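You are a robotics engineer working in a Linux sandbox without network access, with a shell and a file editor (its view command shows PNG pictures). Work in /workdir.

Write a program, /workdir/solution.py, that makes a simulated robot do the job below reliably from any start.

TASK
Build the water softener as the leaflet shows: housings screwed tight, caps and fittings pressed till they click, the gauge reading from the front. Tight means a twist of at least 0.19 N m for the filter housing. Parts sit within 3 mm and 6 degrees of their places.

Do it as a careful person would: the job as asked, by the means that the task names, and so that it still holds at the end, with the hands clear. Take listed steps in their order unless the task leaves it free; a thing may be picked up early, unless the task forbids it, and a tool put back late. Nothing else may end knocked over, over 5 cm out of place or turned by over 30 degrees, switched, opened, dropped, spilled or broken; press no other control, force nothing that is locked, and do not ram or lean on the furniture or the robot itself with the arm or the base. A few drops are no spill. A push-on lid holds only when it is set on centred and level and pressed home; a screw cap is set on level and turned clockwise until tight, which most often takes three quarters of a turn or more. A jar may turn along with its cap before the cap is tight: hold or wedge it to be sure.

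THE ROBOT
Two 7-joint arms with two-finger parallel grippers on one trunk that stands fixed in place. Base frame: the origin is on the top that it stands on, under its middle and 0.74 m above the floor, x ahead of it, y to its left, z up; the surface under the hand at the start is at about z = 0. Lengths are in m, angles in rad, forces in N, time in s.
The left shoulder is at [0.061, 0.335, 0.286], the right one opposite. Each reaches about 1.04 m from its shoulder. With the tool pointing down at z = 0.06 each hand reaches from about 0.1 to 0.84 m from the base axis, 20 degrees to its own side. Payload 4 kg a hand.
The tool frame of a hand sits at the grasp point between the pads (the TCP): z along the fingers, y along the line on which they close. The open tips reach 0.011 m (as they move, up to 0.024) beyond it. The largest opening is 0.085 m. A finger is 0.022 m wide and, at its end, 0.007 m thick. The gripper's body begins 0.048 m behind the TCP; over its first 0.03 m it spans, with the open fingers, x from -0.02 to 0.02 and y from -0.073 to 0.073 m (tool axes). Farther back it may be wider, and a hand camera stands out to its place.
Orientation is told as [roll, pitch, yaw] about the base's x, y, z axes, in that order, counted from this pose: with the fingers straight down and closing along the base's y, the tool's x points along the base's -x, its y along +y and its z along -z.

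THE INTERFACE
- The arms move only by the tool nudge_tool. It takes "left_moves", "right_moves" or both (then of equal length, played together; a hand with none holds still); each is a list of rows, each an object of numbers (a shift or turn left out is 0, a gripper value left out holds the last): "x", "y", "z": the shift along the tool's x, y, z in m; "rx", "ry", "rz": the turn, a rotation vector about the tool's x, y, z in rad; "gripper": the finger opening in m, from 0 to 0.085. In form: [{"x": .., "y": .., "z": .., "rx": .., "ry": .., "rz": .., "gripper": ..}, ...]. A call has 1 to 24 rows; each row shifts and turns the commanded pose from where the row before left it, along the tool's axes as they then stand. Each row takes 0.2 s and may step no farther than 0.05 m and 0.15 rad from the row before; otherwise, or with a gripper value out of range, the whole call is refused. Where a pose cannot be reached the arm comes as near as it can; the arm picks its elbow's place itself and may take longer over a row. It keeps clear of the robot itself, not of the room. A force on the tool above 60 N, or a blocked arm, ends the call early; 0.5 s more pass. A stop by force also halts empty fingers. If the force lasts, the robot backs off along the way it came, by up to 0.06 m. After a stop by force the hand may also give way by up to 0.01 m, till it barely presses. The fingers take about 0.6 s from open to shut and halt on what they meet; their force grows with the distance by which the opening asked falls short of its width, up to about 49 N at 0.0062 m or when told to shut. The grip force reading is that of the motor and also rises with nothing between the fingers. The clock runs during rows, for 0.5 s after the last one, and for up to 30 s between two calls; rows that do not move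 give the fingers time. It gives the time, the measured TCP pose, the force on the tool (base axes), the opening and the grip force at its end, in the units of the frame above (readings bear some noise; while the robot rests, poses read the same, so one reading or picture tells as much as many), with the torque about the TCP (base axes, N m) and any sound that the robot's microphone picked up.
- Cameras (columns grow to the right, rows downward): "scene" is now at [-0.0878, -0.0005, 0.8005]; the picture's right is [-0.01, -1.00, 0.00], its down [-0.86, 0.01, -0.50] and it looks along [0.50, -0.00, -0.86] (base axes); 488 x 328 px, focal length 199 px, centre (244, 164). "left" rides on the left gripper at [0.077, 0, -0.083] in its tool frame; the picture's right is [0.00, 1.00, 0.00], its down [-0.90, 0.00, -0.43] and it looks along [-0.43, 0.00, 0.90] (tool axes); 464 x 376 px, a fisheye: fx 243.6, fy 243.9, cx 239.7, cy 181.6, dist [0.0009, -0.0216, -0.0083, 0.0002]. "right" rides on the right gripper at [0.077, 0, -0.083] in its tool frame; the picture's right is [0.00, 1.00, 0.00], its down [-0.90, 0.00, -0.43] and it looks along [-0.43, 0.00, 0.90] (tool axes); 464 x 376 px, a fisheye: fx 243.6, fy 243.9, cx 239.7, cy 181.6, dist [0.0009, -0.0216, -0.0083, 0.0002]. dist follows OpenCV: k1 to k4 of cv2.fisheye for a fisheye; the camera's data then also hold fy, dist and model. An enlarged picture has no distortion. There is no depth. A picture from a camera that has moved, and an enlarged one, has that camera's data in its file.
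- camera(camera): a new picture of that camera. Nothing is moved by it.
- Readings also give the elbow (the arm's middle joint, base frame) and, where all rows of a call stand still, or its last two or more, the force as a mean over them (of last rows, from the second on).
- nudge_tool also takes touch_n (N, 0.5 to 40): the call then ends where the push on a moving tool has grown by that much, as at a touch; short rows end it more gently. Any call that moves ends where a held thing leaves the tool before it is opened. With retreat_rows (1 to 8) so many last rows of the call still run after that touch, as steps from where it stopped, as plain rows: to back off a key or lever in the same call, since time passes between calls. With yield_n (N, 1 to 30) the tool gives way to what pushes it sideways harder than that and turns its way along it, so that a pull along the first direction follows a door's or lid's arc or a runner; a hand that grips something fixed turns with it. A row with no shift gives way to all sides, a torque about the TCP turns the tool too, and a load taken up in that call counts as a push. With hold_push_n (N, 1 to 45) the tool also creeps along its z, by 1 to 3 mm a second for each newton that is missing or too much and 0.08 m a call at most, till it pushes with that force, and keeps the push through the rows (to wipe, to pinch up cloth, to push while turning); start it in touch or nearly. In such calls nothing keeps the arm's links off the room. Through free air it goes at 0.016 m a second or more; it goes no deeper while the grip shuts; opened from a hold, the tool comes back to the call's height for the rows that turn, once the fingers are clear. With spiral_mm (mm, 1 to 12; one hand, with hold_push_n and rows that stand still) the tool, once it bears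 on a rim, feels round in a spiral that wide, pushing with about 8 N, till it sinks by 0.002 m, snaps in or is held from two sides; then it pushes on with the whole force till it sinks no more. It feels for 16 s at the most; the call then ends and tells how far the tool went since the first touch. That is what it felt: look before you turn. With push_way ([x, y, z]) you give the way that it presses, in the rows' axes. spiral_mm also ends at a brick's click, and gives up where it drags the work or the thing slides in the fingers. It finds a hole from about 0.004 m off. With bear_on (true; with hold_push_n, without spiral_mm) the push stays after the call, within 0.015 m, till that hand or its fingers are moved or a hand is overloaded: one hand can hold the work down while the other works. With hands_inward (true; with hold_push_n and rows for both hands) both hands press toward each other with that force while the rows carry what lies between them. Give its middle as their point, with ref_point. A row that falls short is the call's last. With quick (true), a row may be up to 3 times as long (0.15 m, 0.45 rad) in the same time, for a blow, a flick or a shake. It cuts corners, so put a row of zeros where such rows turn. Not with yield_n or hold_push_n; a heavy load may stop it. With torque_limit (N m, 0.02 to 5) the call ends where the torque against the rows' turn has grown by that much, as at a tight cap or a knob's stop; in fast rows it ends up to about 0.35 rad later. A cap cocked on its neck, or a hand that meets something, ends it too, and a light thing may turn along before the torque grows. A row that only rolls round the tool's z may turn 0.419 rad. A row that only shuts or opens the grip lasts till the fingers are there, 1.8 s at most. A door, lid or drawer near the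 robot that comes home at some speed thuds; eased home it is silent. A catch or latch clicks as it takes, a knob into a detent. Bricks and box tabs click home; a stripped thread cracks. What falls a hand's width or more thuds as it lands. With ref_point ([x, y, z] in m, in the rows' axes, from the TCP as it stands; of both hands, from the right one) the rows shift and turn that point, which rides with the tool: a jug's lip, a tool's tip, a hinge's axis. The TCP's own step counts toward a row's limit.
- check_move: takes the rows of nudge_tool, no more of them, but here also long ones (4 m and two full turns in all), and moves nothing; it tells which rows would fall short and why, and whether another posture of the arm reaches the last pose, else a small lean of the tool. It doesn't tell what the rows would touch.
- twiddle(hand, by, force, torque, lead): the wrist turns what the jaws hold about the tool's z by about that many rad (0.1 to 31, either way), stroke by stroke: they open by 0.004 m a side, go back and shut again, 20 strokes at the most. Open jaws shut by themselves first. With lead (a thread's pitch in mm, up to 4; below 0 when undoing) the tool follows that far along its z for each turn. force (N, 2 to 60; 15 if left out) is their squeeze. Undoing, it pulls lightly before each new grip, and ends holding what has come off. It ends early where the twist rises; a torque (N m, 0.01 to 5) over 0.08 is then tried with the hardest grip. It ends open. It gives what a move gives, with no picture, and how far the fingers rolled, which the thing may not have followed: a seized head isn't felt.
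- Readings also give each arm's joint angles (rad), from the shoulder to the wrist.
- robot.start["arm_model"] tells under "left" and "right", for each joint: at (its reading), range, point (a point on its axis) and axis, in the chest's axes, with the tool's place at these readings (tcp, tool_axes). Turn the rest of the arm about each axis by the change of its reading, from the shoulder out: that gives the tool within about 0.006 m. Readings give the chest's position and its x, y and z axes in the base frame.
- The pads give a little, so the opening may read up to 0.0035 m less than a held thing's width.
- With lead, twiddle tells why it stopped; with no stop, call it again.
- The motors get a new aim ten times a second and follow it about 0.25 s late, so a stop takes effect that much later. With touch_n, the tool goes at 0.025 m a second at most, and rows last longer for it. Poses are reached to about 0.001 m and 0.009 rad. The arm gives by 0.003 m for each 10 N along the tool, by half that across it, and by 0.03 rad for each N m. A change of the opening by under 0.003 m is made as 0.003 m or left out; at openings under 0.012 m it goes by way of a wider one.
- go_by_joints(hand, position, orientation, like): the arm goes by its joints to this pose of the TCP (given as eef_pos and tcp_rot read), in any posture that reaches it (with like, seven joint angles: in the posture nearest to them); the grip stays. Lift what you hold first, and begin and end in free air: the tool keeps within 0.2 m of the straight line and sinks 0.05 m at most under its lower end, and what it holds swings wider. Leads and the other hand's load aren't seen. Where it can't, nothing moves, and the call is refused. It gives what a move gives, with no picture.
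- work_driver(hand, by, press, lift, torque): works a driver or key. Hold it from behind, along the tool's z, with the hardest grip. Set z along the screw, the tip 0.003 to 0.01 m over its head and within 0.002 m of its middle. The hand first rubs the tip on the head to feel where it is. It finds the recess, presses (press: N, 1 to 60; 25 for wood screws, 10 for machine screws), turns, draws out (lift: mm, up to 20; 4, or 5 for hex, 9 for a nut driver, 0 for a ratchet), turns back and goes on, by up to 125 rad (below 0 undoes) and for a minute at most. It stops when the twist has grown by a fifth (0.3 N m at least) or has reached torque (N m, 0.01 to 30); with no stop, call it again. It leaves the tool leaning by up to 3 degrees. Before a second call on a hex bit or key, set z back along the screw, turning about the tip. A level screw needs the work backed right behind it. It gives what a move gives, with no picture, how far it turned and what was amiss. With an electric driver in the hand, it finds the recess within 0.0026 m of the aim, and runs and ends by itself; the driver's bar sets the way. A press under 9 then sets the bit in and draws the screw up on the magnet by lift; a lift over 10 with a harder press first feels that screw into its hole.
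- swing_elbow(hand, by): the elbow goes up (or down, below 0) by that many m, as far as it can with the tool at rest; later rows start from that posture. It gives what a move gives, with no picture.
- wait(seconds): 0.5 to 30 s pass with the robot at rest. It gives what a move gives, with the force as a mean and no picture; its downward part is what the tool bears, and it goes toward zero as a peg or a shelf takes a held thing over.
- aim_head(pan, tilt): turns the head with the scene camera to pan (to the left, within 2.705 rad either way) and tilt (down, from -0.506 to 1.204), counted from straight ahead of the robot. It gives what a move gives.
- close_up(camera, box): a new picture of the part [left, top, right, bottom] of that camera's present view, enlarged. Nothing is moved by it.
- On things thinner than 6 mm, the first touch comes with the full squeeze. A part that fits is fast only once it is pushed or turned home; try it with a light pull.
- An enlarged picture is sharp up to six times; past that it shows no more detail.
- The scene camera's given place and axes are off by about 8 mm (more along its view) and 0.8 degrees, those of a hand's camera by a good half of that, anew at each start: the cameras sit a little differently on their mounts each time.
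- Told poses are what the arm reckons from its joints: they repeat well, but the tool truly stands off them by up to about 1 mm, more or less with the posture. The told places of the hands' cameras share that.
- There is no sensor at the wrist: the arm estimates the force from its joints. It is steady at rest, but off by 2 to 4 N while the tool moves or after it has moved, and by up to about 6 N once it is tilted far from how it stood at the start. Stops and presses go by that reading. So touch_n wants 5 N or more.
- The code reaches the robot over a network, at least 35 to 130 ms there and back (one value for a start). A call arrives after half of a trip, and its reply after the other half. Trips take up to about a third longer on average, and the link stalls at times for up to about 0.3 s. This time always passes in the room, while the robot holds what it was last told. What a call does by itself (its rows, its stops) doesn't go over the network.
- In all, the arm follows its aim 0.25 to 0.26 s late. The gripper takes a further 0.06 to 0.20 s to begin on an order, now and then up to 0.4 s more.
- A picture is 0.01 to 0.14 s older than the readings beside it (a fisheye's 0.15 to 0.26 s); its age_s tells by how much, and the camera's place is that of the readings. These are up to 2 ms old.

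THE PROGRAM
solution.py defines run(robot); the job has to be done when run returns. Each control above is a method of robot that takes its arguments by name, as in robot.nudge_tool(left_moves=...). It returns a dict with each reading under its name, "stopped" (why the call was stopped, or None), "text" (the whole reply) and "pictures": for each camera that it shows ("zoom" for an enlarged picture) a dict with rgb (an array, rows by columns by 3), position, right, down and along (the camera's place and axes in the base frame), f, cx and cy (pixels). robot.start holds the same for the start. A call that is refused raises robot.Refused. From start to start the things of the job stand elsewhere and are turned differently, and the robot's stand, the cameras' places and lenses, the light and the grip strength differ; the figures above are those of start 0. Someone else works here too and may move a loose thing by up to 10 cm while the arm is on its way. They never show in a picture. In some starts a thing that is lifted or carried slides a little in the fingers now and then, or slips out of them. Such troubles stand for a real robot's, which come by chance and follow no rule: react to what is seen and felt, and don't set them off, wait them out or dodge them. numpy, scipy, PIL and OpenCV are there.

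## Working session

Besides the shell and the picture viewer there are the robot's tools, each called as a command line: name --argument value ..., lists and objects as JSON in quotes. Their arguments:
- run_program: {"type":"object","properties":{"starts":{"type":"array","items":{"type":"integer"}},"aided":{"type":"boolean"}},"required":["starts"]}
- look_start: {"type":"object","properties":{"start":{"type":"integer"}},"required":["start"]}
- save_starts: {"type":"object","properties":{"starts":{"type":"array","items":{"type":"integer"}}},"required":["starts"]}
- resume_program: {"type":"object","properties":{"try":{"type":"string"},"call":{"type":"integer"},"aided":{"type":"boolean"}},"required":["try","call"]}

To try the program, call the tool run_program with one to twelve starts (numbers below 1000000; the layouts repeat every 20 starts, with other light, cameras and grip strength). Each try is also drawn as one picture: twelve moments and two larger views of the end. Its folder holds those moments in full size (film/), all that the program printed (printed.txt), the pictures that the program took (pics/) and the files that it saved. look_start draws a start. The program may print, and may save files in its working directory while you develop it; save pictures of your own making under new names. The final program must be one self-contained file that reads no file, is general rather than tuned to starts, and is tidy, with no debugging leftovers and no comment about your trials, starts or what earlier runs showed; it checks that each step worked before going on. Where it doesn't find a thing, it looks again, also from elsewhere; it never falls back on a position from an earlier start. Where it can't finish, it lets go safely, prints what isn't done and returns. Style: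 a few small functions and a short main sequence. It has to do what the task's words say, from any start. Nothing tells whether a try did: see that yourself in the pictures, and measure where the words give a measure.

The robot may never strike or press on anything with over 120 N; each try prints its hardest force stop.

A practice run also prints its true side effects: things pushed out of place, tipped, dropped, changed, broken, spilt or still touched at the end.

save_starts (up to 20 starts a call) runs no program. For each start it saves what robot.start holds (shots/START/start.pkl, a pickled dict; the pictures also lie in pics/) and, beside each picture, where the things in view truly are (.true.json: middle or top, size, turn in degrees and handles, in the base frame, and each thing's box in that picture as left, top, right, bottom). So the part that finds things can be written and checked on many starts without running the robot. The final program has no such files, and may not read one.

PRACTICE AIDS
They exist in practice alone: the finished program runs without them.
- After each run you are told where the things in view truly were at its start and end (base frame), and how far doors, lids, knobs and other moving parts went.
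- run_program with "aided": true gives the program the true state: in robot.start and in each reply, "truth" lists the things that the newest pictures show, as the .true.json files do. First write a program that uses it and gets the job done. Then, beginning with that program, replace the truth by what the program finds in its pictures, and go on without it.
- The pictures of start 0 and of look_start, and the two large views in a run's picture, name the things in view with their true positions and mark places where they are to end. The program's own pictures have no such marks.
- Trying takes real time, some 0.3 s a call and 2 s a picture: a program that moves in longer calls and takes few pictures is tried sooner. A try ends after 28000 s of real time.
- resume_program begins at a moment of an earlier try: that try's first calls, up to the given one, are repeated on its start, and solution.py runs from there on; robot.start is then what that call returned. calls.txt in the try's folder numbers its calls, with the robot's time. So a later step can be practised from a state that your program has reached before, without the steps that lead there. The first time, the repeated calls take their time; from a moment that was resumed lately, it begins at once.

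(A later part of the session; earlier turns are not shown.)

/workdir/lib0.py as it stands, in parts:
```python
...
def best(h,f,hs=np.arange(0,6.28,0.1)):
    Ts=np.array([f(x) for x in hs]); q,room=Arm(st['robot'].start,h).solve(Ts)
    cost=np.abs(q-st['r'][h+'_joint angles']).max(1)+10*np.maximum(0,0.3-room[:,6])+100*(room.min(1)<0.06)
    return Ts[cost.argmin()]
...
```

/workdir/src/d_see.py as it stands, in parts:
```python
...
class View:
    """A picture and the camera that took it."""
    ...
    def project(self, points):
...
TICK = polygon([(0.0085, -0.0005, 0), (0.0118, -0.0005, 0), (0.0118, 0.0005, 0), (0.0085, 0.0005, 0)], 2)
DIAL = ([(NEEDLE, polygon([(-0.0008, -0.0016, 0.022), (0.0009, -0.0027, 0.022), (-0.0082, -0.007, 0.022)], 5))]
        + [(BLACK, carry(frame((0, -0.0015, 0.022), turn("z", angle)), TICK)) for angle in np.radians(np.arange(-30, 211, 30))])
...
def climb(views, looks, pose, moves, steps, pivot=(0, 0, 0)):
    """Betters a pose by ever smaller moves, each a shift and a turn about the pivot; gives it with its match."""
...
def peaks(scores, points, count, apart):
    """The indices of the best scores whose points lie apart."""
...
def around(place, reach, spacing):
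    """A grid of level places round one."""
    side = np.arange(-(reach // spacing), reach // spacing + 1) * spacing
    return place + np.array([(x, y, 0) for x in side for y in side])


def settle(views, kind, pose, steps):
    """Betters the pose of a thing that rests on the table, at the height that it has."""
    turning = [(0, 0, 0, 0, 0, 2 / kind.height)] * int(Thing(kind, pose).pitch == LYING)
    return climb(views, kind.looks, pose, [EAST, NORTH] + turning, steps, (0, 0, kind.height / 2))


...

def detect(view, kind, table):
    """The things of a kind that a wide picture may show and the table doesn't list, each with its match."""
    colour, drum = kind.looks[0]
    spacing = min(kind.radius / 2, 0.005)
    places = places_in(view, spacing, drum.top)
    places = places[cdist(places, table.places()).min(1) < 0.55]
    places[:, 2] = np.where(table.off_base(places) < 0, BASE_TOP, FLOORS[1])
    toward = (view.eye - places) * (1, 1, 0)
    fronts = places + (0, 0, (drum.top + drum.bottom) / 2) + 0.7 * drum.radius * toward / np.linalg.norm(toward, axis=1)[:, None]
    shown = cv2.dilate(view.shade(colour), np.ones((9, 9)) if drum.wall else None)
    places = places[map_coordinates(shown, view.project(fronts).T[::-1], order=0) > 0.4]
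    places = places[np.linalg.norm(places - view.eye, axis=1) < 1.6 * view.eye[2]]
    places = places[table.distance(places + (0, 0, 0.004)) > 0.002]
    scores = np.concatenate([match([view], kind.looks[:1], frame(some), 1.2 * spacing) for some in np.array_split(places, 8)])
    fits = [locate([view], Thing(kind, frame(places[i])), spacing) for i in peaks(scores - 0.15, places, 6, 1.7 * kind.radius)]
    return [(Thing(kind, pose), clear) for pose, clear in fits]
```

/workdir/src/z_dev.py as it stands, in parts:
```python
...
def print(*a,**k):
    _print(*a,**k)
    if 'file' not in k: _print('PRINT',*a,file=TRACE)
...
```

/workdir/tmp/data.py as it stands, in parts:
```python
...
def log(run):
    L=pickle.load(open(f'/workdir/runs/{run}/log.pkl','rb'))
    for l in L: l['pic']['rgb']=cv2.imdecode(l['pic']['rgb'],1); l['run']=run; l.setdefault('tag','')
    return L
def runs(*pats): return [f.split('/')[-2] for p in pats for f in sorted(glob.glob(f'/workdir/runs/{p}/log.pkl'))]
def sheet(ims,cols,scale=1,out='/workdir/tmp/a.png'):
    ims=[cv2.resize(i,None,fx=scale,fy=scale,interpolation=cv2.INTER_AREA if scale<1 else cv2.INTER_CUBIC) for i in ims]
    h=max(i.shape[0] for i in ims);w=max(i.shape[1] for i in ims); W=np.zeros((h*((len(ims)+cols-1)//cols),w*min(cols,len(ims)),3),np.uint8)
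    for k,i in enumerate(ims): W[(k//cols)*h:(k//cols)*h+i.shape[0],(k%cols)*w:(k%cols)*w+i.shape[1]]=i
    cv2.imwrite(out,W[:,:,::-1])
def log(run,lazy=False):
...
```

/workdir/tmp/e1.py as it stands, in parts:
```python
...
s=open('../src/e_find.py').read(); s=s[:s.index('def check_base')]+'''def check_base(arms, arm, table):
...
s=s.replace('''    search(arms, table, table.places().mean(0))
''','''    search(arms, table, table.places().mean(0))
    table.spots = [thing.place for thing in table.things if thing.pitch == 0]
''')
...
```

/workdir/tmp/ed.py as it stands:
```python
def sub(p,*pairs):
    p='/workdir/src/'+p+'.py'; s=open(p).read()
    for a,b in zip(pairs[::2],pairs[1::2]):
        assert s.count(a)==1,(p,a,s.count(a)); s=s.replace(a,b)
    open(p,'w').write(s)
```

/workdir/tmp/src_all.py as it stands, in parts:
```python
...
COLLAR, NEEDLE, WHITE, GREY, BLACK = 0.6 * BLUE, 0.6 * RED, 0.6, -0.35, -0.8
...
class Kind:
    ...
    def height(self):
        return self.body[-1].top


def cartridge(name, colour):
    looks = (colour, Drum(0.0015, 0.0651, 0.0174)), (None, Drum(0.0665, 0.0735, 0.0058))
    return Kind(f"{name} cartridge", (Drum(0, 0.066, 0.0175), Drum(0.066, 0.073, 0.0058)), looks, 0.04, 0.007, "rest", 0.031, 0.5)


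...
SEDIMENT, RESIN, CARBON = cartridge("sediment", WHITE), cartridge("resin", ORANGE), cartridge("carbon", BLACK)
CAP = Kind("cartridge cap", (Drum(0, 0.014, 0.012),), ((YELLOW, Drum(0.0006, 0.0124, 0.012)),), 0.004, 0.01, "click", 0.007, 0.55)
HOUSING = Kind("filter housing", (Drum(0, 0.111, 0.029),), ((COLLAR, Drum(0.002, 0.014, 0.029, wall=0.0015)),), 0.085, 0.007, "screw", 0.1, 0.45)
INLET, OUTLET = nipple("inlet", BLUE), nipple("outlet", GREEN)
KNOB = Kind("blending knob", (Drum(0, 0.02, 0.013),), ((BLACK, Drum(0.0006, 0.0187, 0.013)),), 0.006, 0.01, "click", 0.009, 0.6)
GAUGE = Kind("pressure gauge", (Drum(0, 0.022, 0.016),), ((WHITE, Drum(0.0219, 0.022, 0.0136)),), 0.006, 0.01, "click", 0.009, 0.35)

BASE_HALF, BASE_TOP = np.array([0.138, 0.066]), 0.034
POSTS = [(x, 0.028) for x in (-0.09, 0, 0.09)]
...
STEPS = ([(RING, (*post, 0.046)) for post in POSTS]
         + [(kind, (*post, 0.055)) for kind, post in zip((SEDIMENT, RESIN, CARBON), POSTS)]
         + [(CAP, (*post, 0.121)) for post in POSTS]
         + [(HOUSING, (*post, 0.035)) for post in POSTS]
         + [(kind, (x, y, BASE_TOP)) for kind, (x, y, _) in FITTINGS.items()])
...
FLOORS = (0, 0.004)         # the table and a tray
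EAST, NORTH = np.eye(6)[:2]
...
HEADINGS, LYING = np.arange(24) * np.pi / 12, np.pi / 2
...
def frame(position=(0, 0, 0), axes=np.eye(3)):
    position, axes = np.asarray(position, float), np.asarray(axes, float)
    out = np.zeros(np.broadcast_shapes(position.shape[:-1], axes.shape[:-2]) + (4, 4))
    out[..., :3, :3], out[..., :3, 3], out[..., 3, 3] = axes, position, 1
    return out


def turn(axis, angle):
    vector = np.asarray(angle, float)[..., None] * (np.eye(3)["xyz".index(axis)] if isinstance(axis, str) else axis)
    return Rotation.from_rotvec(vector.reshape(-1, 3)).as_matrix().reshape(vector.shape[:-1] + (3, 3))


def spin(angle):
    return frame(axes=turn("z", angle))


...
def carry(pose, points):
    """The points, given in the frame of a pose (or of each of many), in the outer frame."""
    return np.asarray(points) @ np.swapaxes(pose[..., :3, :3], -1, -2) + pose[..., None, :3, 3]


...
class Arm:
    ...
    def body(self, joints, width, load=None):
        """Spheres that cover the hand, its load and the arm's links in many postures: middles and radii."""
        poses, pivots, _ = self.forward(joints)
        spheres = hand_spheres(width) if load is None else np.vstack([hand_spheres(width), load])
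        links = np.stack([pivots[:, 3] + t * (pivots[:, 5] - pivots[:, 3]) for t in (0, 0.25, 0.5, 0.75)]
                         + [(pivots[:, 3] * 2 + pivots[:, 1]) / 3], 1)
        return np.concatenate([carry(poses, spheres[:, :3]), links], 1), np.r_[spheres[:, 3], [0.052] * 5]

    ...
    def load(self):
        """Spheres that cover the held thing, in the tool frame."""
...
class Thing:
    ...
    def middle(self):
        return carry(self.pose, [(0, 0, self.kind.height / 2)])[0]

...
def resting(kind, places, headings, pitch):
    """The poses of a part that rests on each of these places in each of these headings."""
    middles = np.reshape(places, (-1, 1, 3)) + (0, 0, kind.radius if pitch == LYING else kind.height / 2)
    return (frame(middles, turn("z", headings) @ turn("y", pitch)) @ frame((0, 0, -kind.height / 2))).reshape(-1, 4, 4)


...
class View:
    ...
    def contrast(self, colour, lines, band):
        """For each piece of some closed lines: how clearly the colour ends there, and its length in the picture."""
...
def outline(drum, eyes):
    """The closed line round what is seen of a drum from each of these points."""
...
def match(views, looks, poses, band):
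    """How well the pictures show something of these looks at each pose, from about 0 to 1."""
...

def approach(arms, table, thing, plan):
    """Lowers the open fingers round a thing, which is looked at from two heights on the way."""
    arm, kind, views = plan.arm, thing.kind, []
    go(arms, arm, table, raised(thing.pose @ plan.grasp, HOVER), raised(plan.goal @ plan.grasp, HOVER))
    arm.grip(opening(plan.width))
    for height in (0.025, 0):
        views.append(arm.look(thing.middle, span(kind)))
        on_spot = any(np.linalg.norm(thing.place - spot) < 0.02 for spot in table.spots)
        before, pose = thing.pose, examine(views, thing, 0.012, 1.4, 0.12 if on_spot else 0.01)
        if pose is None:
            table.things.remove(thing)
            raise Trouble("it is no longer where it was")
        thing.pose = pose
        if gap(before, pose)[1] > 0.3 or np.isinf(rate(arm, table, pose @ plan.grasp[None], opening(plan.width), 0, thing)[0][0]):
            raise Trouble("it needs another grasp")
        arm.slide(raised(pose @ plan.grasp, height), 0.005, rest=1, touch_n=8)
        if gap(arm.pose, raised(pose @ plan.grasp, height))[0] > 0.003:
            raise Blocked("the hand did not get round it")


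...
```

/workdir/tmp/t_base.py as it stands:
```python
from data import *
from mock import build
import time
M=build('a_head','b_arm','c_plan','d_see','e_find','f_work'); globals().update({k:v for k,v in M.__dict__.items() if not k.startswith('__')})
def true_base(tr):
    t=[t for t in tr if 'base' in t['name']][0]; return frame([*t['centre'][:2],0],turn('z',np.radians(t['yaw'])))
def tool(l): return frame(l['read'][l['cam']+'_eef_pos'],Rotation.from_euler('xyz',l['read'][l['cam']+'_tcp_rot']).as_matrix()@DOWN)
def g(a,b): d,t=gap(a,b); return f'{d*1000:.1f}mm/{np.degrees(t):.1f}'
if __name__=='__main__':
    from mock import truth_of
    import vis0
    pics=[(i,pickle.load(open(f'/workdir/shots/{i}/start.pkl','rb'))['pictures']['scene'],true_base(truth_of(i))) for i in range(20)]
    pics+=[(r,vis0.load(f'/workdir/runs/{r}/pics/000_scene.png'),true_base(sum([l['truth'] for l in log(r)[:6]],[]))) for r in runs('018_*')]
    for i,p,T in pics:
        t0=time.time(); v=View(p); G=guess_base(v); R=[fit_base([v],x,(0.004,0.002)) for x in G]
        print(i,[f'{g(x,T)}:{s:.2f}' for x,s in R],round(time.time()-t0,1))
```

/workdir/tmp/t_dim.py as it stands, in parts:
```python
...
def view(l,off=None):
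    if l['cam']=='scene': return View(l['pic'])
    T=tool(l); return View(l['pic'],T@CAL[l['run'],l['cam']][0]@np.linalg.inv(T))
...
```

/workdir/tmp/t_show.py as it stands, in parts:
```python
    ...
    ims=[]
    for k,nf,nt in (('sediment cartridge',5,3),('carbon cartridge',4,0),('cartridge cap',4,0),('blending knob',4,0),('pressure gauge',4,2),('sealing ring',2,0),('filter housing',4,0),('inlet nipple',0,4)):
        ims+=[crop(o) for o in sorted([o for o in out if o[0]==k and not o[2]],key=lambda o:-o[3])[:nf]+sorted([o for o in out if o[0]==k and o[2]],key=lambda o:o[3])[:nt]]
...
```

View /workdir/tmp/a.png

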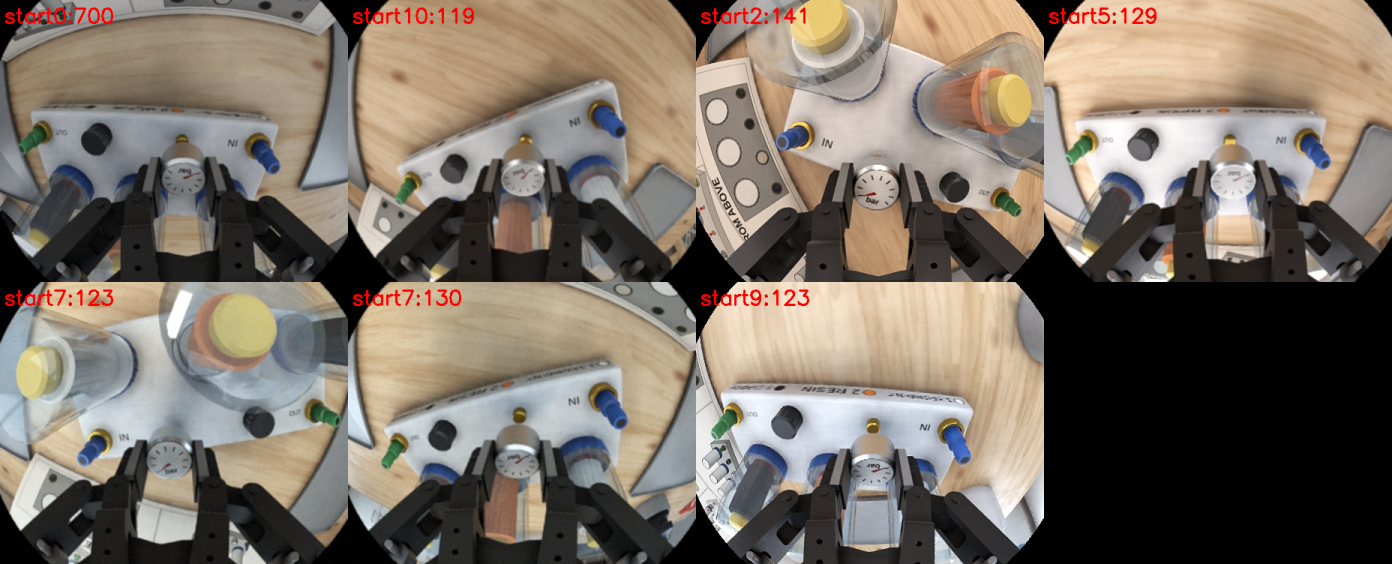

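```bash
cd /workdir/tmp && cat > t_s0.py <<'E'
import glob,re,collections,numpy as np
S=collections.defaultdict(list)
for f in glob.glob('/workdir/runs/02[1-4]_*/trace.txt'):
    for l in open(f):
        m=re.match(r'\s+examine (\w+ \w+) (\d) ([\d.-]+) (NONE)? ?\[.*?\] tilt (\d+) \| err (\S+) (\S+) (\S+) true tilt (\d+)',l)
        if m:
            e=np.hypot(float(m[6]),float(m[7])); S[m[1],'true' if e<6 else 'false'].append(float(m[3]))
for k in sorted(S): print(k,len(S[k]),np.percentile(S[k],[0,5,25,50,75,95,100]).round(2))
E
python t_s0.py; cat > t_h3.py <<'E'
from t_base import *
ims=[]
for r in runs('02[234]_*'):
    L=log(r,True); k=0
    for l in L:
        if 'examine' in l and l['examine'][0]=='sediment cartridge' and (k<1 or r=='024_start2' and k<5) and 'approach' in l['who'] or 'fell' in l and 'sedi' in l['fell'][0] or (r=='024_start2' and l.get('examine',[0])[0]=='sediment cartridge'):
            im=load(l)['rgb'].copy(); cv2.putText(im,f"{r[2]}_{r[9:]}:{l['i']}",(5,40),0,1.4,(255,0,0),3); ims.append(im); k+=1
sheet(ims,9,0.33); print(len(ims))
E
python t_h3.py
```

```text
('blending knob', 'false') 47 [0.   0.01 0.01 0.02 0.24 0.39 0.42]
('blending knob', 'true') 17 [0.58 0.61 0.85 0.87 0.9  0.93 0.94]
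('carbon cartridge', 'false') 16 [0.03 0.12 0.18 0.24 0.32 0.44 0.44]
('carbon cartridge', 'true') 80 [0.88 0.9  0.94 0.95 0.97 0.98 0.99]
('cartridge cap', 'false') 165 [0.   0.01 0.03 0.04 0.11 0.3  0.73]
('cartridge cap', 'true') 275 [0.7  0.76 0.82 0.86 0.89 0.9  0.93]
('filter housing', 'false') 107 [0.11 0.13 0.16 0.31 0.44 0.86 0.87]
('filter housing', 'true') 206 [0.26 0.47 0.62 0.67 0.72 0.79 0.81]
('inlet nipple', 'false') 496 [0.01 0.02 0.13 0.14 0.16 0.18 0.46]
('inlet nipple', 'true') 116 [0.35 0.41 0.49 0.59 0.65 0.74 0.75]
('outlet nipple', 'false') 3 [0.32 0.33 0.39 0.46 0.48 0.49 0.49]
('outlet nipple', 'true') 93 [0.36 0.43 0.54 0.59 0.65 0.71 0.73]
('pressure gauge', 'true') 57 [0.24 0.42 0.75 0.84 0.88 0.93 0.96]
('resin cartridge', 'true') 82 [0.82 0.83 0.87 0.9  0.91 0.93 0.95]
('sealing ring', 'false') 6 [0.   0.   0.   0.23 0.45 0.46 0.46]
('sealing ring', 'true') 242 [0.6  0.77 0.81 0.87 0.9  0.92 0.93]
('sediment cartridge', 'false') 6 [0.33 0.33 0.34 0.37 0.46 0.49 0.49]
('sediment cartridge', 'true') 98 [0.28 0.4  0.58 0.74 0.86 0.93 0.94]
39
```

View /workdir/tmp/a.png

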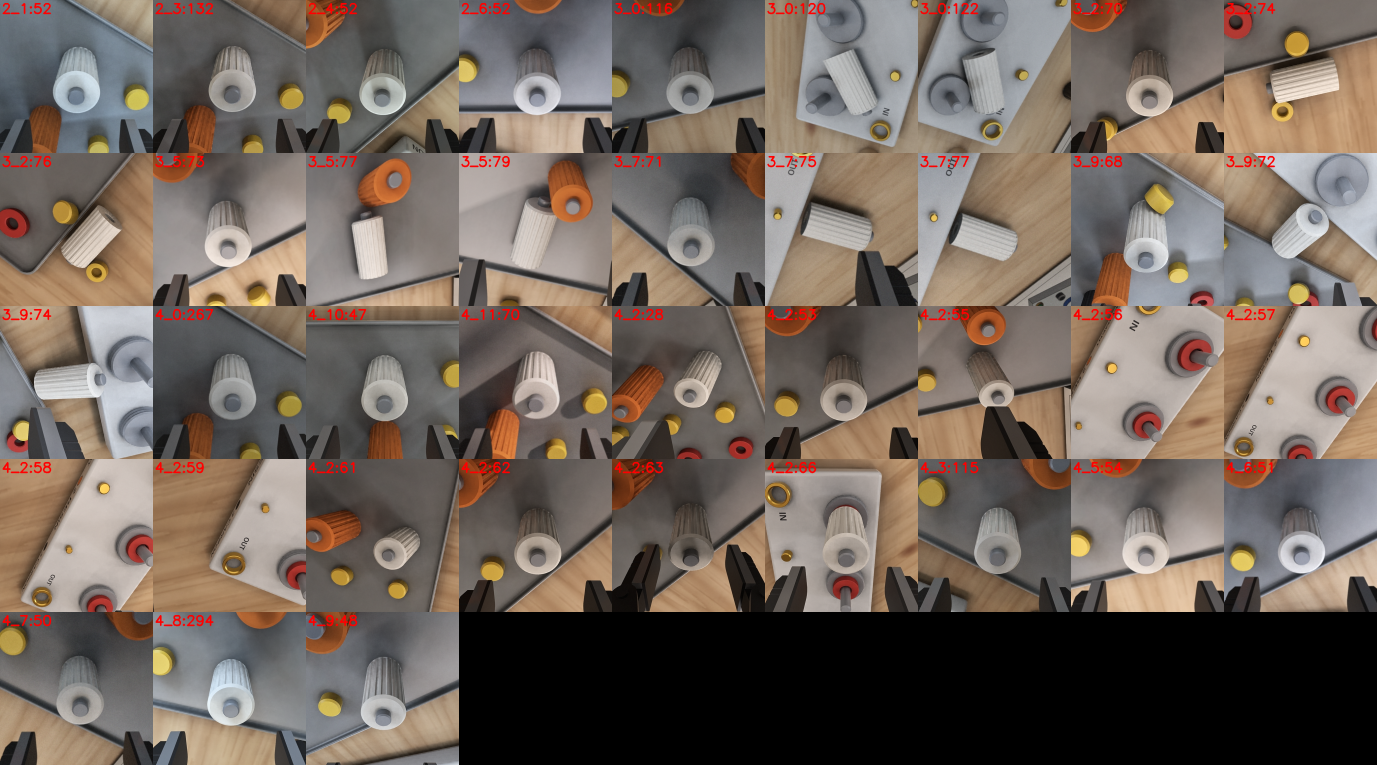

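```bash
cd /workdir/tmp && cat mock.py | head -30; cp -r ../src ../src_024; python - <<'E'
from ed import sub
sub('a_head',
'''# An upright cylinder. Of one with a wall, which is the band round a clear tube, only the near side shows.
Drum = namedtuple("Drum", "bottom top radius x y wall", defaults=(0, 0, 0))
''','''# An upright cylinder. Of one with a wall, which is the band round a clear tube, only the near side shows. One with a
# face is a disc that shows only from above (1) or from below (-1). The weight tells how much its outline counts.
Drum = namedtuple("Drum", "bottom top radius x y wall face weight", defaults=(0, 0, 0, 0, 1))
''',
'''    sure: float             # the least match in an enlarged picture
''','''    sure: float             # the least match in an enlarged picture
    hole: float = 0         # radius of the hole that tells its foot from its top
''',
'''    looks = (colour, Drum(0.0015, 0.0651, 0.0174)), (None, Drum(0.0665, 0.0735, 0.0058))
''','''    looks = ((colour, Drum(0.0015, 0.0651, 0.0174)), (None, Drum(0.0665, 0.0735, 0.0058, weight=1.5)),
             (None, Drum(0.0651, 0.0651, 0.0174, face=1)))
''',
'''HOUSING = Kind("filter housing", (Drum(0, 0.111, 0.029),), ((COLLAR, Drum(0.002, 0.014, 0.029, wall=0.0015)),), 0.085, 0.007, "screw", 0.1, 0.45)
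''','''HOUSING = Kind("filter housing", (Drum(0, 0.111, 0.029),),
               ((COLLAR, Drum(0.002, 0.014, 0.029, wall=0.0015)), (None, Drum(0.014, 0.111, 0.0275, weight=0.5))),
               0.085, 0.007, "screw", 0.1, 0.45)
''')
sub('d_see',
'''        for colour, shape in looks:
            lines = outline(shape, eyes) if isinstance(shape, Drum) else shape
            pieces.append(view.contrast(colour, carry(poses, lines), band))
''','''        for colour, shape in looks:
            lines, weight = (outline(shape, eyes), showing(shape, eyes)) if isinstance(shape, Drum) else (shape, 1)
            clear, length = view.contrast(colour, carry(poses, lines), band)
            pieces.append((clear, length * weight))
''',
'''def polygon(corners, pieces):''','''def showing(drum, eyes):
    """How much a drum's outline counts from each of these points."""
    slope = (eyes[:, 2:] - drum.top) / np.linalg.norm(eyes, axis=1, keepdims=True)
    return drum.weight * (np.clip(3 * drum.face * slope - 0.3, 0, 1) if drum.face else 1)


def polygon(corners, pieces):''')
E
cat > t_set.py <<'E'
# builds a set of enlarged pictures with the true pose of the thing in them
from t_base import *
KINDS={k.name:k for k,_ in STEPS}
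S=[]
for r in runs('02[1-9]_*'):
    L=log(r,True)
    for l in L:
        if 'examine' in l: name,prior,vp,reach=l['examine']; vp=vp[-1]
        elif 'fell' in l: name,t,vp=l['fell']; prior=None; reach=0.02
        else: continue
        kind=KINDS[name]; m=Thing(kind,prior).middle if prior is not None else np.array(t['centre'])
        ts=sorted([u for u in l['truth'] if u['name']==name],key=lambda u:np.linalg.norm(m-u['centre']))
        t=ts[0] if ts and np.linalg.norm(m-ts[0]['centre'])<0.03+kind.height/2 else None
        S.append(dict(run=r,i=l['i'],file=l['file'],pic=l['pic'],name=name,prior=prior,vp=vp,reach=reach,true=t,who=l['who'],listed=len(l['truth'])))
pickle.dump(S,open('set.pkl','wb')); print(len(S))
E
python t_set.py; python - <<'E'
import pickle
S=pickle.load(open('/workdir/tmp/set.pkl','rb')); print([s['true'] for s in S if s['true'] and s['true']['tilt']==90][:3])
E
```

```text
"""Ideal kinematic stand-in for the robot; records the closest approach to the true leaflet and wall."""
import sys,json,pickle,time,types,numpy as np
def build(*names):
    src=''.join(open(f'/workdir/src/{n}.py').read() for n in names)
    M=types.ModuleType('M'); sys.modules['M']=M; exec(compile(src,'src','exec'),M.__dict__); open('/workdir/tmp/src_all.py','w').write(src); return M
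def truth_of(i):
    T={}
    for c in ('scene','left','right'):
        t=json.load(open(f'/workdir/shots/{i}/pics/000_{c}.true.json')); t=t if isinstance(t,list) else t['things']
        for x in t: T[(x['name'],tuple(x['centre']))]=x
    return list(T.values())
class Mock:
    class Refused(Exception): pass
    def __init__(s,M,i):
        s.M=M; s.start=dict(pickle.load(open(f'/workdir/shots/{i}/start.pkl','rb'))); s.start['truth']=s.truth=truth_of(i); s.state=dict(s.start); s.t=0
        s.arms={h:M.Arm(s,h) for h in ('left','right')}; s.worst=dict(leaf=1,wall=1,arm=1); s.started=False
        rings=sorted([x for x in s.truth if 'ring' in x['name']],key=lambda x:np.linalg.norm(np.array(x['centre'])-[y for y in s.truth if 'sediment' in y['name']][0]['centre']))
        s.tab=M.frame([*rings[0]['centre'][:2],0],M.turn('z',np.radians(rings[0]['yaw'])))
    def check(s,h,qs):
        a=s.arms[h]; p,r=a.body(qs,a.width); l=s.M.carry(np.linalg.inv(s.tab),p)
        wall=0.375-l[...,1]-r
        leaf=np.max([(0.225+0.577*l[...,2]-l[...,1])*0.866,abs(l[...,0]-0.273)-0.19,l[...,2]-0.27],0)-r
        o=s.arms['left' if h=='right' else 'right']; po,ro=o.body(o.joints[None],o.width)
        arm=(s.M.cdist(p.reshape(-1,3),po[0])-ro-np.tile(r,len(p))[:,None]).min()
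        if s.t>4:
            for k,v in (('leaf',leaf.min()),('wall',wall.min()),('arm',arm)): s.worst[k]=min(s.worst[k],round(float(v),3))
    def reply(s,h,pose,q):
        a=s.arms[h]; s.check(h,np.linspace(a.joints,q,15)); a.pose=pose; a.joints=q
        s.state.update({f'{h}_eef_pos':pose[:3,3].tolist(),f'{h}_tcp_rot':s.M.Rotation.from_matrix(pose[:3,:3]@s.M.DOWN).as_euler('xyz').tolist(),f'{h}_joint angles':q.tolist(),f'{h}_gripper_width':a.width,'time':s.t,'stopped':None})
        return dict(s.state)
2367
[{'name': 'inlet nipple', 'centre': [0.161, -0.01, 0.009], 'size': [0.017, 0.017, 0.043], 'yaw': 118.0, 'tilt': 90, 'foot_top_z': [0.0, 0.017]}, {'name': 'outlet nipple', 'centre': [0.227, 0.043, 0.009], 'size': [0.017, 0.017, 0.043], 'yaw': 39.0, 'tilt': 90, 'foot_top_z': [0.0, 0.017]}, {'name': 'inlet nipple', 'centre': [0.161, -0.01, 0.009], 'size': [0.017, 0.017, 0.043], 'yaw': 118.0, 'tilt': 90, 'foot_top_z': [0.0, 0.017]}]
```

```bash
cd /workdir/tmp && python - <<'E'
from ed import sub
s=open('/workdir/src/d_see.py').read()
a=s.index('def settle('); b=s.index('def detect(')
s=s[:a]+'''def flipped(pose, height):
    """A pose turned end for end about the point at this height on its axis."""
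    return pose @ frame((0, 0, 2 * height), turn("x", np.pi))


def settle(views, kind, pose, steps):
    """Betters the pose of a thing that rests on the table, at the height that it has."""
    turning = [(0, 0, 0, 0, 0, 2 / kind.height)] * int(Thing(kind, pose).pitch == LYING)
    return climb(views, kind.looks, pose, [EAST, NORTH] + turning, steps, (0, 0, kind.mark))


def locate(views, thing, reach):
    """The likeliest pose of a thing near its supposed one, standing, lying or upside down, and its match."""
    kind, spacing = thing.kind, min(thing.kind.radius / 3, 0.004)
    place = np.r_[carry(thing.pose, [(0, 0, kind.mark)])[0, :2], thing.place[2]]
    starts = [frame(around(np.zeros(3), reach, spacing)) @ thing.pose]
    starts += [resting(kind, around(place, reach, spacing), [0], pitch) for pitch in (0, np.pi)[:1 + (kind is GAUGE)] if pitch != thing.pitch]
    starts += [resting(kind, around(place, reach + kind.radius, 1.5 * spacing), headings, LYING) @ frame((0, 0, kind.height / 2 - kind.mark))
               for headings in (HEADINGS[::4], HEADINGS[2::4])]
    starts = [poses[match(views, kind.looks, poses, 1.3 * spacing).argmax()] for poses in starts]
    starts += [flipped(pose, kind.mark) for pose in starts if Thing(kind, pose).pitch == LYING and not kind.hole]
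    fits = [settle(views, kind, pose, (0.002, 0.001, 0.0005)) for pose in starts]
    return fits[np.argmax([score + 0.03 * (i == 0) for i, (_, score) in enumerate(fits)])]


def right_way_round(view, kind, pose):
    """The pose of a thing with like ends, flipped if the end that faces the camera shows otherwise by its hole."""
    hole, poses = Drum(0, 0, kind.hole, face=-1), [pose, flipped(pose, kind.height / 2)]
    for facing, other in (poses, poses[::-1]):
        if kind.hole and showing(hole, carry(np.linalg.inv(facing), [view.eye])) > 0.4:
            return facing if climb([view], [(None, hole)], facing, [EAST, NORTH], (0.0005, 0.00025))[1] > 0.55 else other
    return pose


def read_dial(views, pose):
    """The gauge's pose by the marks on its dial, and their match."""
    poses = frame(around(np.zeros(3), 0.0031, 0.001))[:, None] @ pose @ spin(np.arange(72) * np.pi / 36)
    scores = match(views, DIAL, poses.reshape(-1, 4, 4), 0.001)
    poses, moves = poses.reshape(-1, 4, 4), [EAST, NORTH, (0, 0, 0, *(90 * pose[:3, 2]))]
    fits = [climb(views, DIAL, poses[i], moves, (0.0004, 0.0002, 0.0001)) for i in peaks(scores + 1, poses[:, :3, 0], 4, 0.3)]
    return max(fits, key=lambda fit: fit[1])


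def examine(views, thing, reach, trust=1, doubt=0.01):
    """The exact pose of a thing in enlarged pictures, or None. A thing that is expected there is taken on more trust.
    Several pictures also tell on what it stands, if they show it beyond doubt."""
    kind, (pose, _) = thing.kind, locate(views, thing, reach)
    found = Thing(kind, pose)
    ray, height = views[0].eye - found.middle, found.place[2]
    floors = [height] + [floor for floor in FLOORS if len(views) > 1 and 0.001 < abs(floor - height) < 0.01]
    fits = [settle(views, kind, frame(ray / ray[2] * (floor - height)) @ pose, (0.0005, 0.00025, 0.00012)) for floor in floors]
    pose, _ = fits[np.argmax([score + doubt * (i == 0) for i, (_, score) in enumerate(fits)])]
    clear = settle(views[-1:], kind, pose, (0.0005,))[1]
    if kind is GAUGE and found.pitch == 0:
        pose, dial = read_dial(views, pose)
        clear = dial + 0.2
    else:
        pose = right_way_round(views[-1], kind, pose)
    return pose if clear * trust > kind.sure else None


'''+s[b:]
s=s.replace('''(-0.0082, -0.007, 0.022)], 5))]''','''(-0.0082, -0.007, 0.022)], 5))] * 2''')
open('/workdir/src/d_see.py','w').write(s)
sub('a_head','''        return self.body[-1].top
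''','''        return self.body[-1].top

    @property
    def mark(self):
        """The height of the middle of what shows best."""
        return self.height / 2 if self.hole else (self.looks[0][1].bottom + self.looks[0][1].top) / 2
''',
'"click", 0.007, 0.55)','"click", 0.007, 0.55, 0.0058)',
'"click", 0.009, 0.6)','"click", 0.009, 0.55, 0.004)',
'''GAUGE = Kind("pressure gauge", (Drum(0, 0.022, 0.016),), ((WHITE, Drum(0.0219, 0.022, 0.0136)),), 0.006, 0.01, "click", 0.009, 0.35)''',
'''GAUGE = Kind("pressure gauge", (Drum(0, 0.022, 0.016),),
             ((WHITE, Drum(0.022, 0.022, 0.0136, face=1)), (None, Drum(0, 0, 0.016, face=-1)), (None, Drum(0, 0.021, 0.016, weight=0.5))),
             0.006, 0.01, "click", 0.009, 0.55, 0.0058)''')
E
cat > t_ex.py <<'E'
from t_base import *
from multiprocessing import Pool
KINDS={k.name:k for k,_ in STEPS}
def paint(v,kind,pose,im=None,col=(255,0,255)):
    im=v.picture['rgb'].copy() if im is None else im
    eye=(np.linalg.inv(pose)@np.r_[v.eye,1])[None,:3]
    for d in kind.body:
        cv2.polylines(im,[(v.project(carry(pose,outline(d,eye)[0]))*8).astype(np.int32)],True,col,2,cv2.LINE_AA,3)
    cv2.circle(im,tuple(int(x) for x in v.project(pose[:3,3])),7,(0,255,0),-1)
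    return im
def one(s):
    kind=KINDS[s['name']]; v=View(dict(s['pic'],rgb=cv2.imread(s['file'])[:,:,::-1])); v.pose=s['vp']; t=s['true']; prior=s['prior']
    if prior is None:
        c=np.array(t['centre']); z=t['foot_top_z'][0] if t['tilt'] in(0,90,180) else 0.004; prior=frame((c[0]+0.004,c[1]-0.004,z))
        if kind is HOUSING and t['tilt']==90:
            P=frame(around(prior[:3,3],0.08,0.005)); prior=P[match([v],kind.looks[:1],P,0.006).argmax()]
    rec={}; _s=M.settle; _d=M.read_dial
    def st(*a):
        r=_s(*a); rec['c']=r[1]; return r
    def rd(*a):
        r=_d(*a); rec['c']=r[1]+0.2; return r
    M.settle=st; M.read_dial=rd
    q=examine([v],Thing(kind,prior),s['reach'],1e9); M.settle=_s; M.read_dial=_d
    if q is None: q=prior
    th=Thing(kind,q); out=dict(id=f"{s['run'][1:3]}_{s['run'][9:]}:{s['i']}",score=rec['c'],pitch=round(np.degrees(th.pitch)),who=s['who'],true=t,listed=s['listed'])
    if t:
        c=np.array(t['centre']); ray=v.eye-th.middle; m=th.middle+ray/ray[2]*(c[2]-th.middle[2]); out['err']=np.linalg.norm(m-c)*1000
        out['yaw']=(np.degrees(np.arctan2(q[1,0],q[0,0]))-t['yaw']+180)%360-180
    im=cv2.resize(paint(v,kind,q),(300,300),interpolation=cv2.INTER_AREA); cv2.putText(im,f"{out['id']} {out['score']:.2f} p{out['pitch']}",(3,22),0,0.7,(255,0,0),2); out['im']=im
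    return out
if __name__=='__main__':
    S=[s for s in pickle.load(open('set.pkl','rb')) if sys.argv[1] in s['name']]
    rng=np.random.default_rng(0); n=int(sys.argv[2]) if len(sys.argv)>2 else 80
    odd=[s for s in S if s['true'] and s['true']['tilt']>5]; up=[s for s in S if s['true'] and s['true']['tilt']<=5]; no=[s for s in S if not s['true']]
    pick_=lambda X:[X[i] for i in rng.permutation(len(X))[:n]]
    t0=time.time()
    with Pool(2) as p: R=[p.map(one,pick_(X)) for X in (up,odd,no)]
    show=[]
    for name,X in zip(('upright','odd','none'),R):
        if not X: continue
        sure=KINDS[S[0]['name']].sure
        if name=='none': bad=[x for x in X if x['score']>sure*0.85]
        else: bad=[x for x in X if x['err']>4 or abs(x['pitch']-x['true']['tilt'])>50 or x['score']<sure or 'gauge' in sys.argv[1] and name=='upright' and abs(x['yaw'])>5]
        print(name,len(X),'score',np.percentile([x['score'] for x in X],[0,5,25,50,75,95,100]),*(('err',np.percentile([x['err'] for x in X],[50,90,100])) if name!='none' else ()),'bad',len(bad))
        show+=bad[:14] if name!='odd' or len(sys.argv)<4 else X[:28]
    if show: sheet([x['im'] for x in show],7,0.66)
    print(round(time.time()-t0),'s')
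E
export OMP_NUM_THREADS=1; python t_ex.py housing 70
```

```text
upright 70 score [0.26 0.29 0.54 0.59 0.64 0.69 0.71] err [ 1.9  16.68 50.1 ] bad 14
odd 12 score [0.36 0.37 0.45 0.48 0.51 0.56 0.59] err [ 37.61  96.75 106.71] bad 9
none 52 score [0.23 0.25 0.26 0.3  0.36 0.52 0.53] bad 12
18 s
```

View /workdir/tmp/a.png

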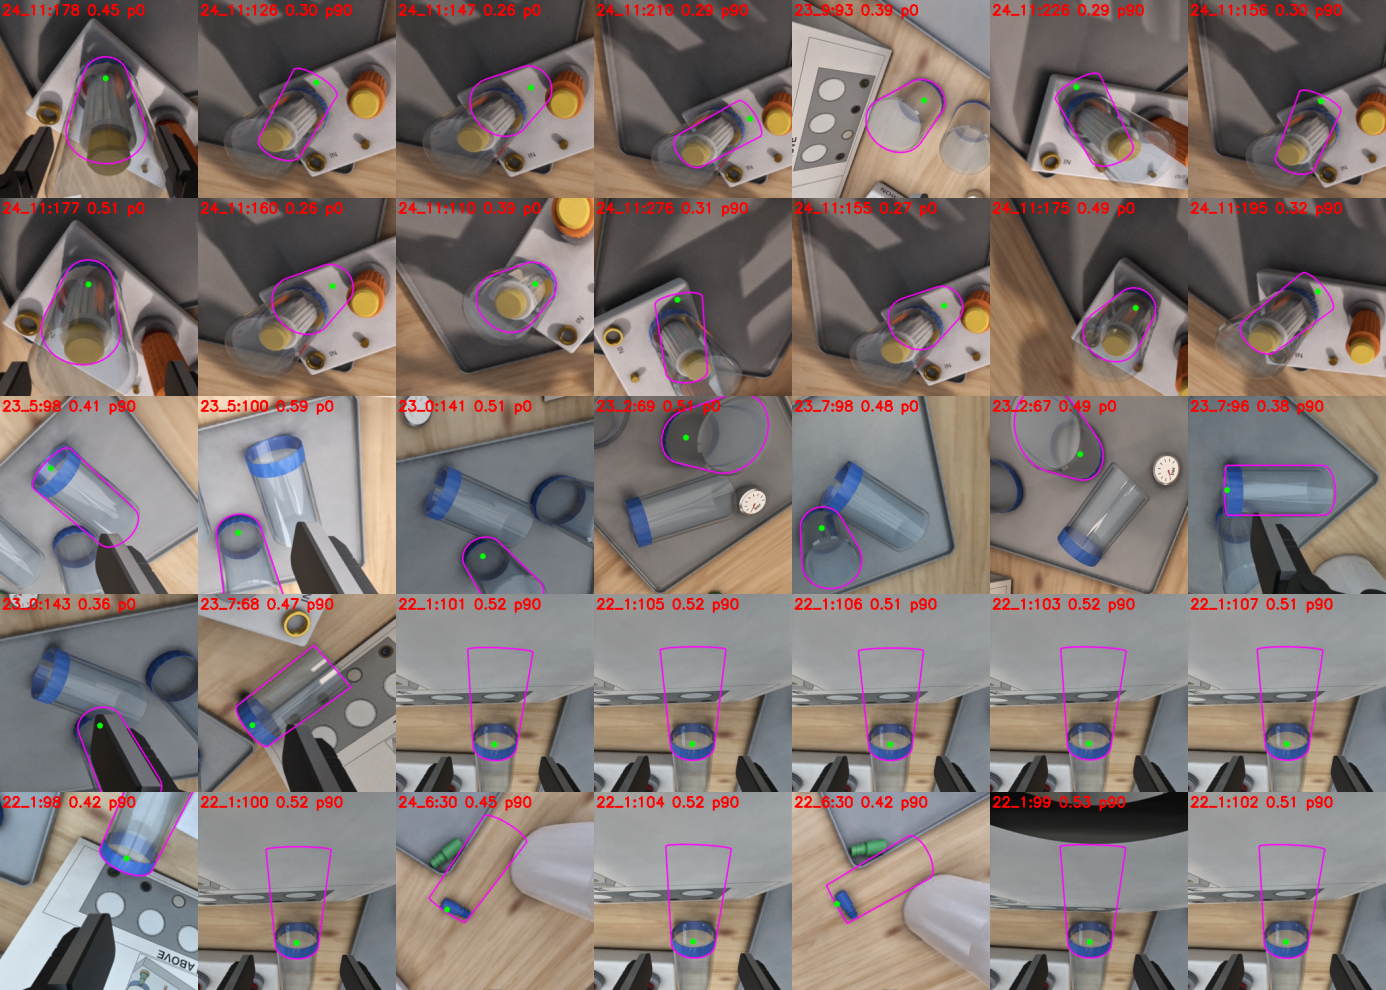

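```bash
cd /workdir/tmp && cat > t_bias.py <<'E'
from t_base import *
from multiprocessing import Pool
import dataclasses
KINDS={k.name:k for k,_ in STEPS}
name=[n for n in KINDS if sys.argv[1] in n][0]; K=KINDS[name]
VAR=eval(sys.argv[2])
def one(s):
    v=View(dict(s['pic'],rgb=cv2.imread(s['file'])[:,:,::-1])); v.pose=s['vp']; c=np.array(s['true']['centre']); out=[]
    for looks in VAR:
        q,sc=settle([v],dataclasses.replace(K,looks=looks),s['prior'],(0.002,0.001,0.0005,0.00025,0.00012))
        d=(v.eye-c)[:2]; d/=np.linalg.norm(d); e=(q[:2,3]-c[:2])*1000; out.append((e@d,e@(-d[1],d[0]),sc))
    return out
S=[s for s in pickle.load(open('set.pkl','rb')) if s['name']==name and s['true'] and s['true']['tilt']==0 and 'approach' in s['who'] and s['run']!='024_start11' and abs(s['prior'][2,2])>0.9 and np.linalg.norm(s['prior'][:2,3]-s['true']['centre'][:2])<0.006]
with Pool(2) as p: R=np.array(p.map(one,S[:110]))
print(name,len(R))
for i,l in enumerate(VAR): print(i,'toward camera',np.percentile(R[:,i,0],[2,25,50,75,98]),'across',np.percentile(R[:,i,1],[2,50,98]),'score',np.percentile(R[:,i,2],[0,5,50]))
E
export OMP_NUM_THREADS=1
python t_bias.py housing "[K.looks[:1],K.looks]+[(K.looks[0],(None,Drum(0.014,t,r,weight=0.5))) for t,r in ((0.111,0.028),(0.110,0.0275),(0.111,0.027),(0.112,0.0275))]"
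python t_bias.py sediment "[K.looks[:2],K.looks,K.looks[:2]+((WHITE,K.looks[2][1]),),((None,K.looks[0][1]),)+K.looks[1:]]"
python t_bias.py resin "[K.looks[:2],K.looks]";python t_bias.py carbon "[K.looks[:2],K.looks]"; python t_bias.py gauge "[K.looks[:1],K.looks]"
```

```text
filter housing 99
0 toward camera [-0.91  0.03  0.59  1.78  2.46] across [-1.32  0.37  1.51] score [0.47 0.6  0.67]
1 toward camera [-0.79  0.06  0.66  1.8   2.58] across [-1.3   0.18  1.99] score [0.45 0.51 0.59]
2 toward camera [-0.75  0.1   0.76  1.85  2.52] across [-1.43  0.23  1.85] score [0.49 0.57 0.62]
3 toward camera [-0.82  0.06  0.7   1.81  2.51] across [-1.46  0.2   2.03] score [0.44 0.49 0.55]
4 toward camera [-0.99 -0.02  0.44  1.62  2.64] across [-1.47  0.36  1.66] score [0.4  0.47 0.54]
5 toward camera [-0.63  0.21  0.75  1.91  2.61] across [-1.26  0.11  1.89] score [0.47 0.53 0.59]
sediment cartridge 51
0 toward camera [-1.51 -0.1   0.48  1.14  1.89] across [-1.11 -0.43  1.5 ] score [0.22 0.4  0.67]
1 toward camera [-1.6  -0.15  0.48  1.14  1.79] across [-1.11 -0.45  1.45] score [0.4  0.45 0.73]
2 toward camera [-1.51 -0.14  0.4   1.12  1.93] across [-1.11 -0.39  1.45] score [0.2  0.38 0.68]
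3 toward camera [-1.53 -0.07  0.5   1.09  1.78] across [-1.11 -0.39  1.45] score [0.69 0.71 0.85]
resin cartridge 44
0 toward camera [-1.07  0.    0.46  1.11  1.62] across [-1.46 -0.35  0.82] score [0.78 0.8  0.9 ]
1 toward camera [-1.16  0.01  0.65  1.23  1.65] across [-1.56 -0.35  0.82] score [0.78 0.81 0.89]
carbon cartridge 42
0 toward camera [-1.06 -0.43  0.3   0.8   1.33] across [-1.12 -0.11  0.87] score [0.88 0.89 0.96]
1 toward camera [-0.97 -0.42  0.36  0.92  1.37] across [-1.08 -0.13  0.88] score [0.81 0.83 0.91]
pressure gauge 28
0 toward camera [-2.29 -1.25 -0.41  0.1   0.7 ] across [-2.   -0.16  0.63] score [0.61 0.62 0.8 ]
1 toward camera [-2.01 -0.82 -0.15  0.24  3.66] across [-2.    0.02  0.66] score [0.39 0.42 0.7 ]
```

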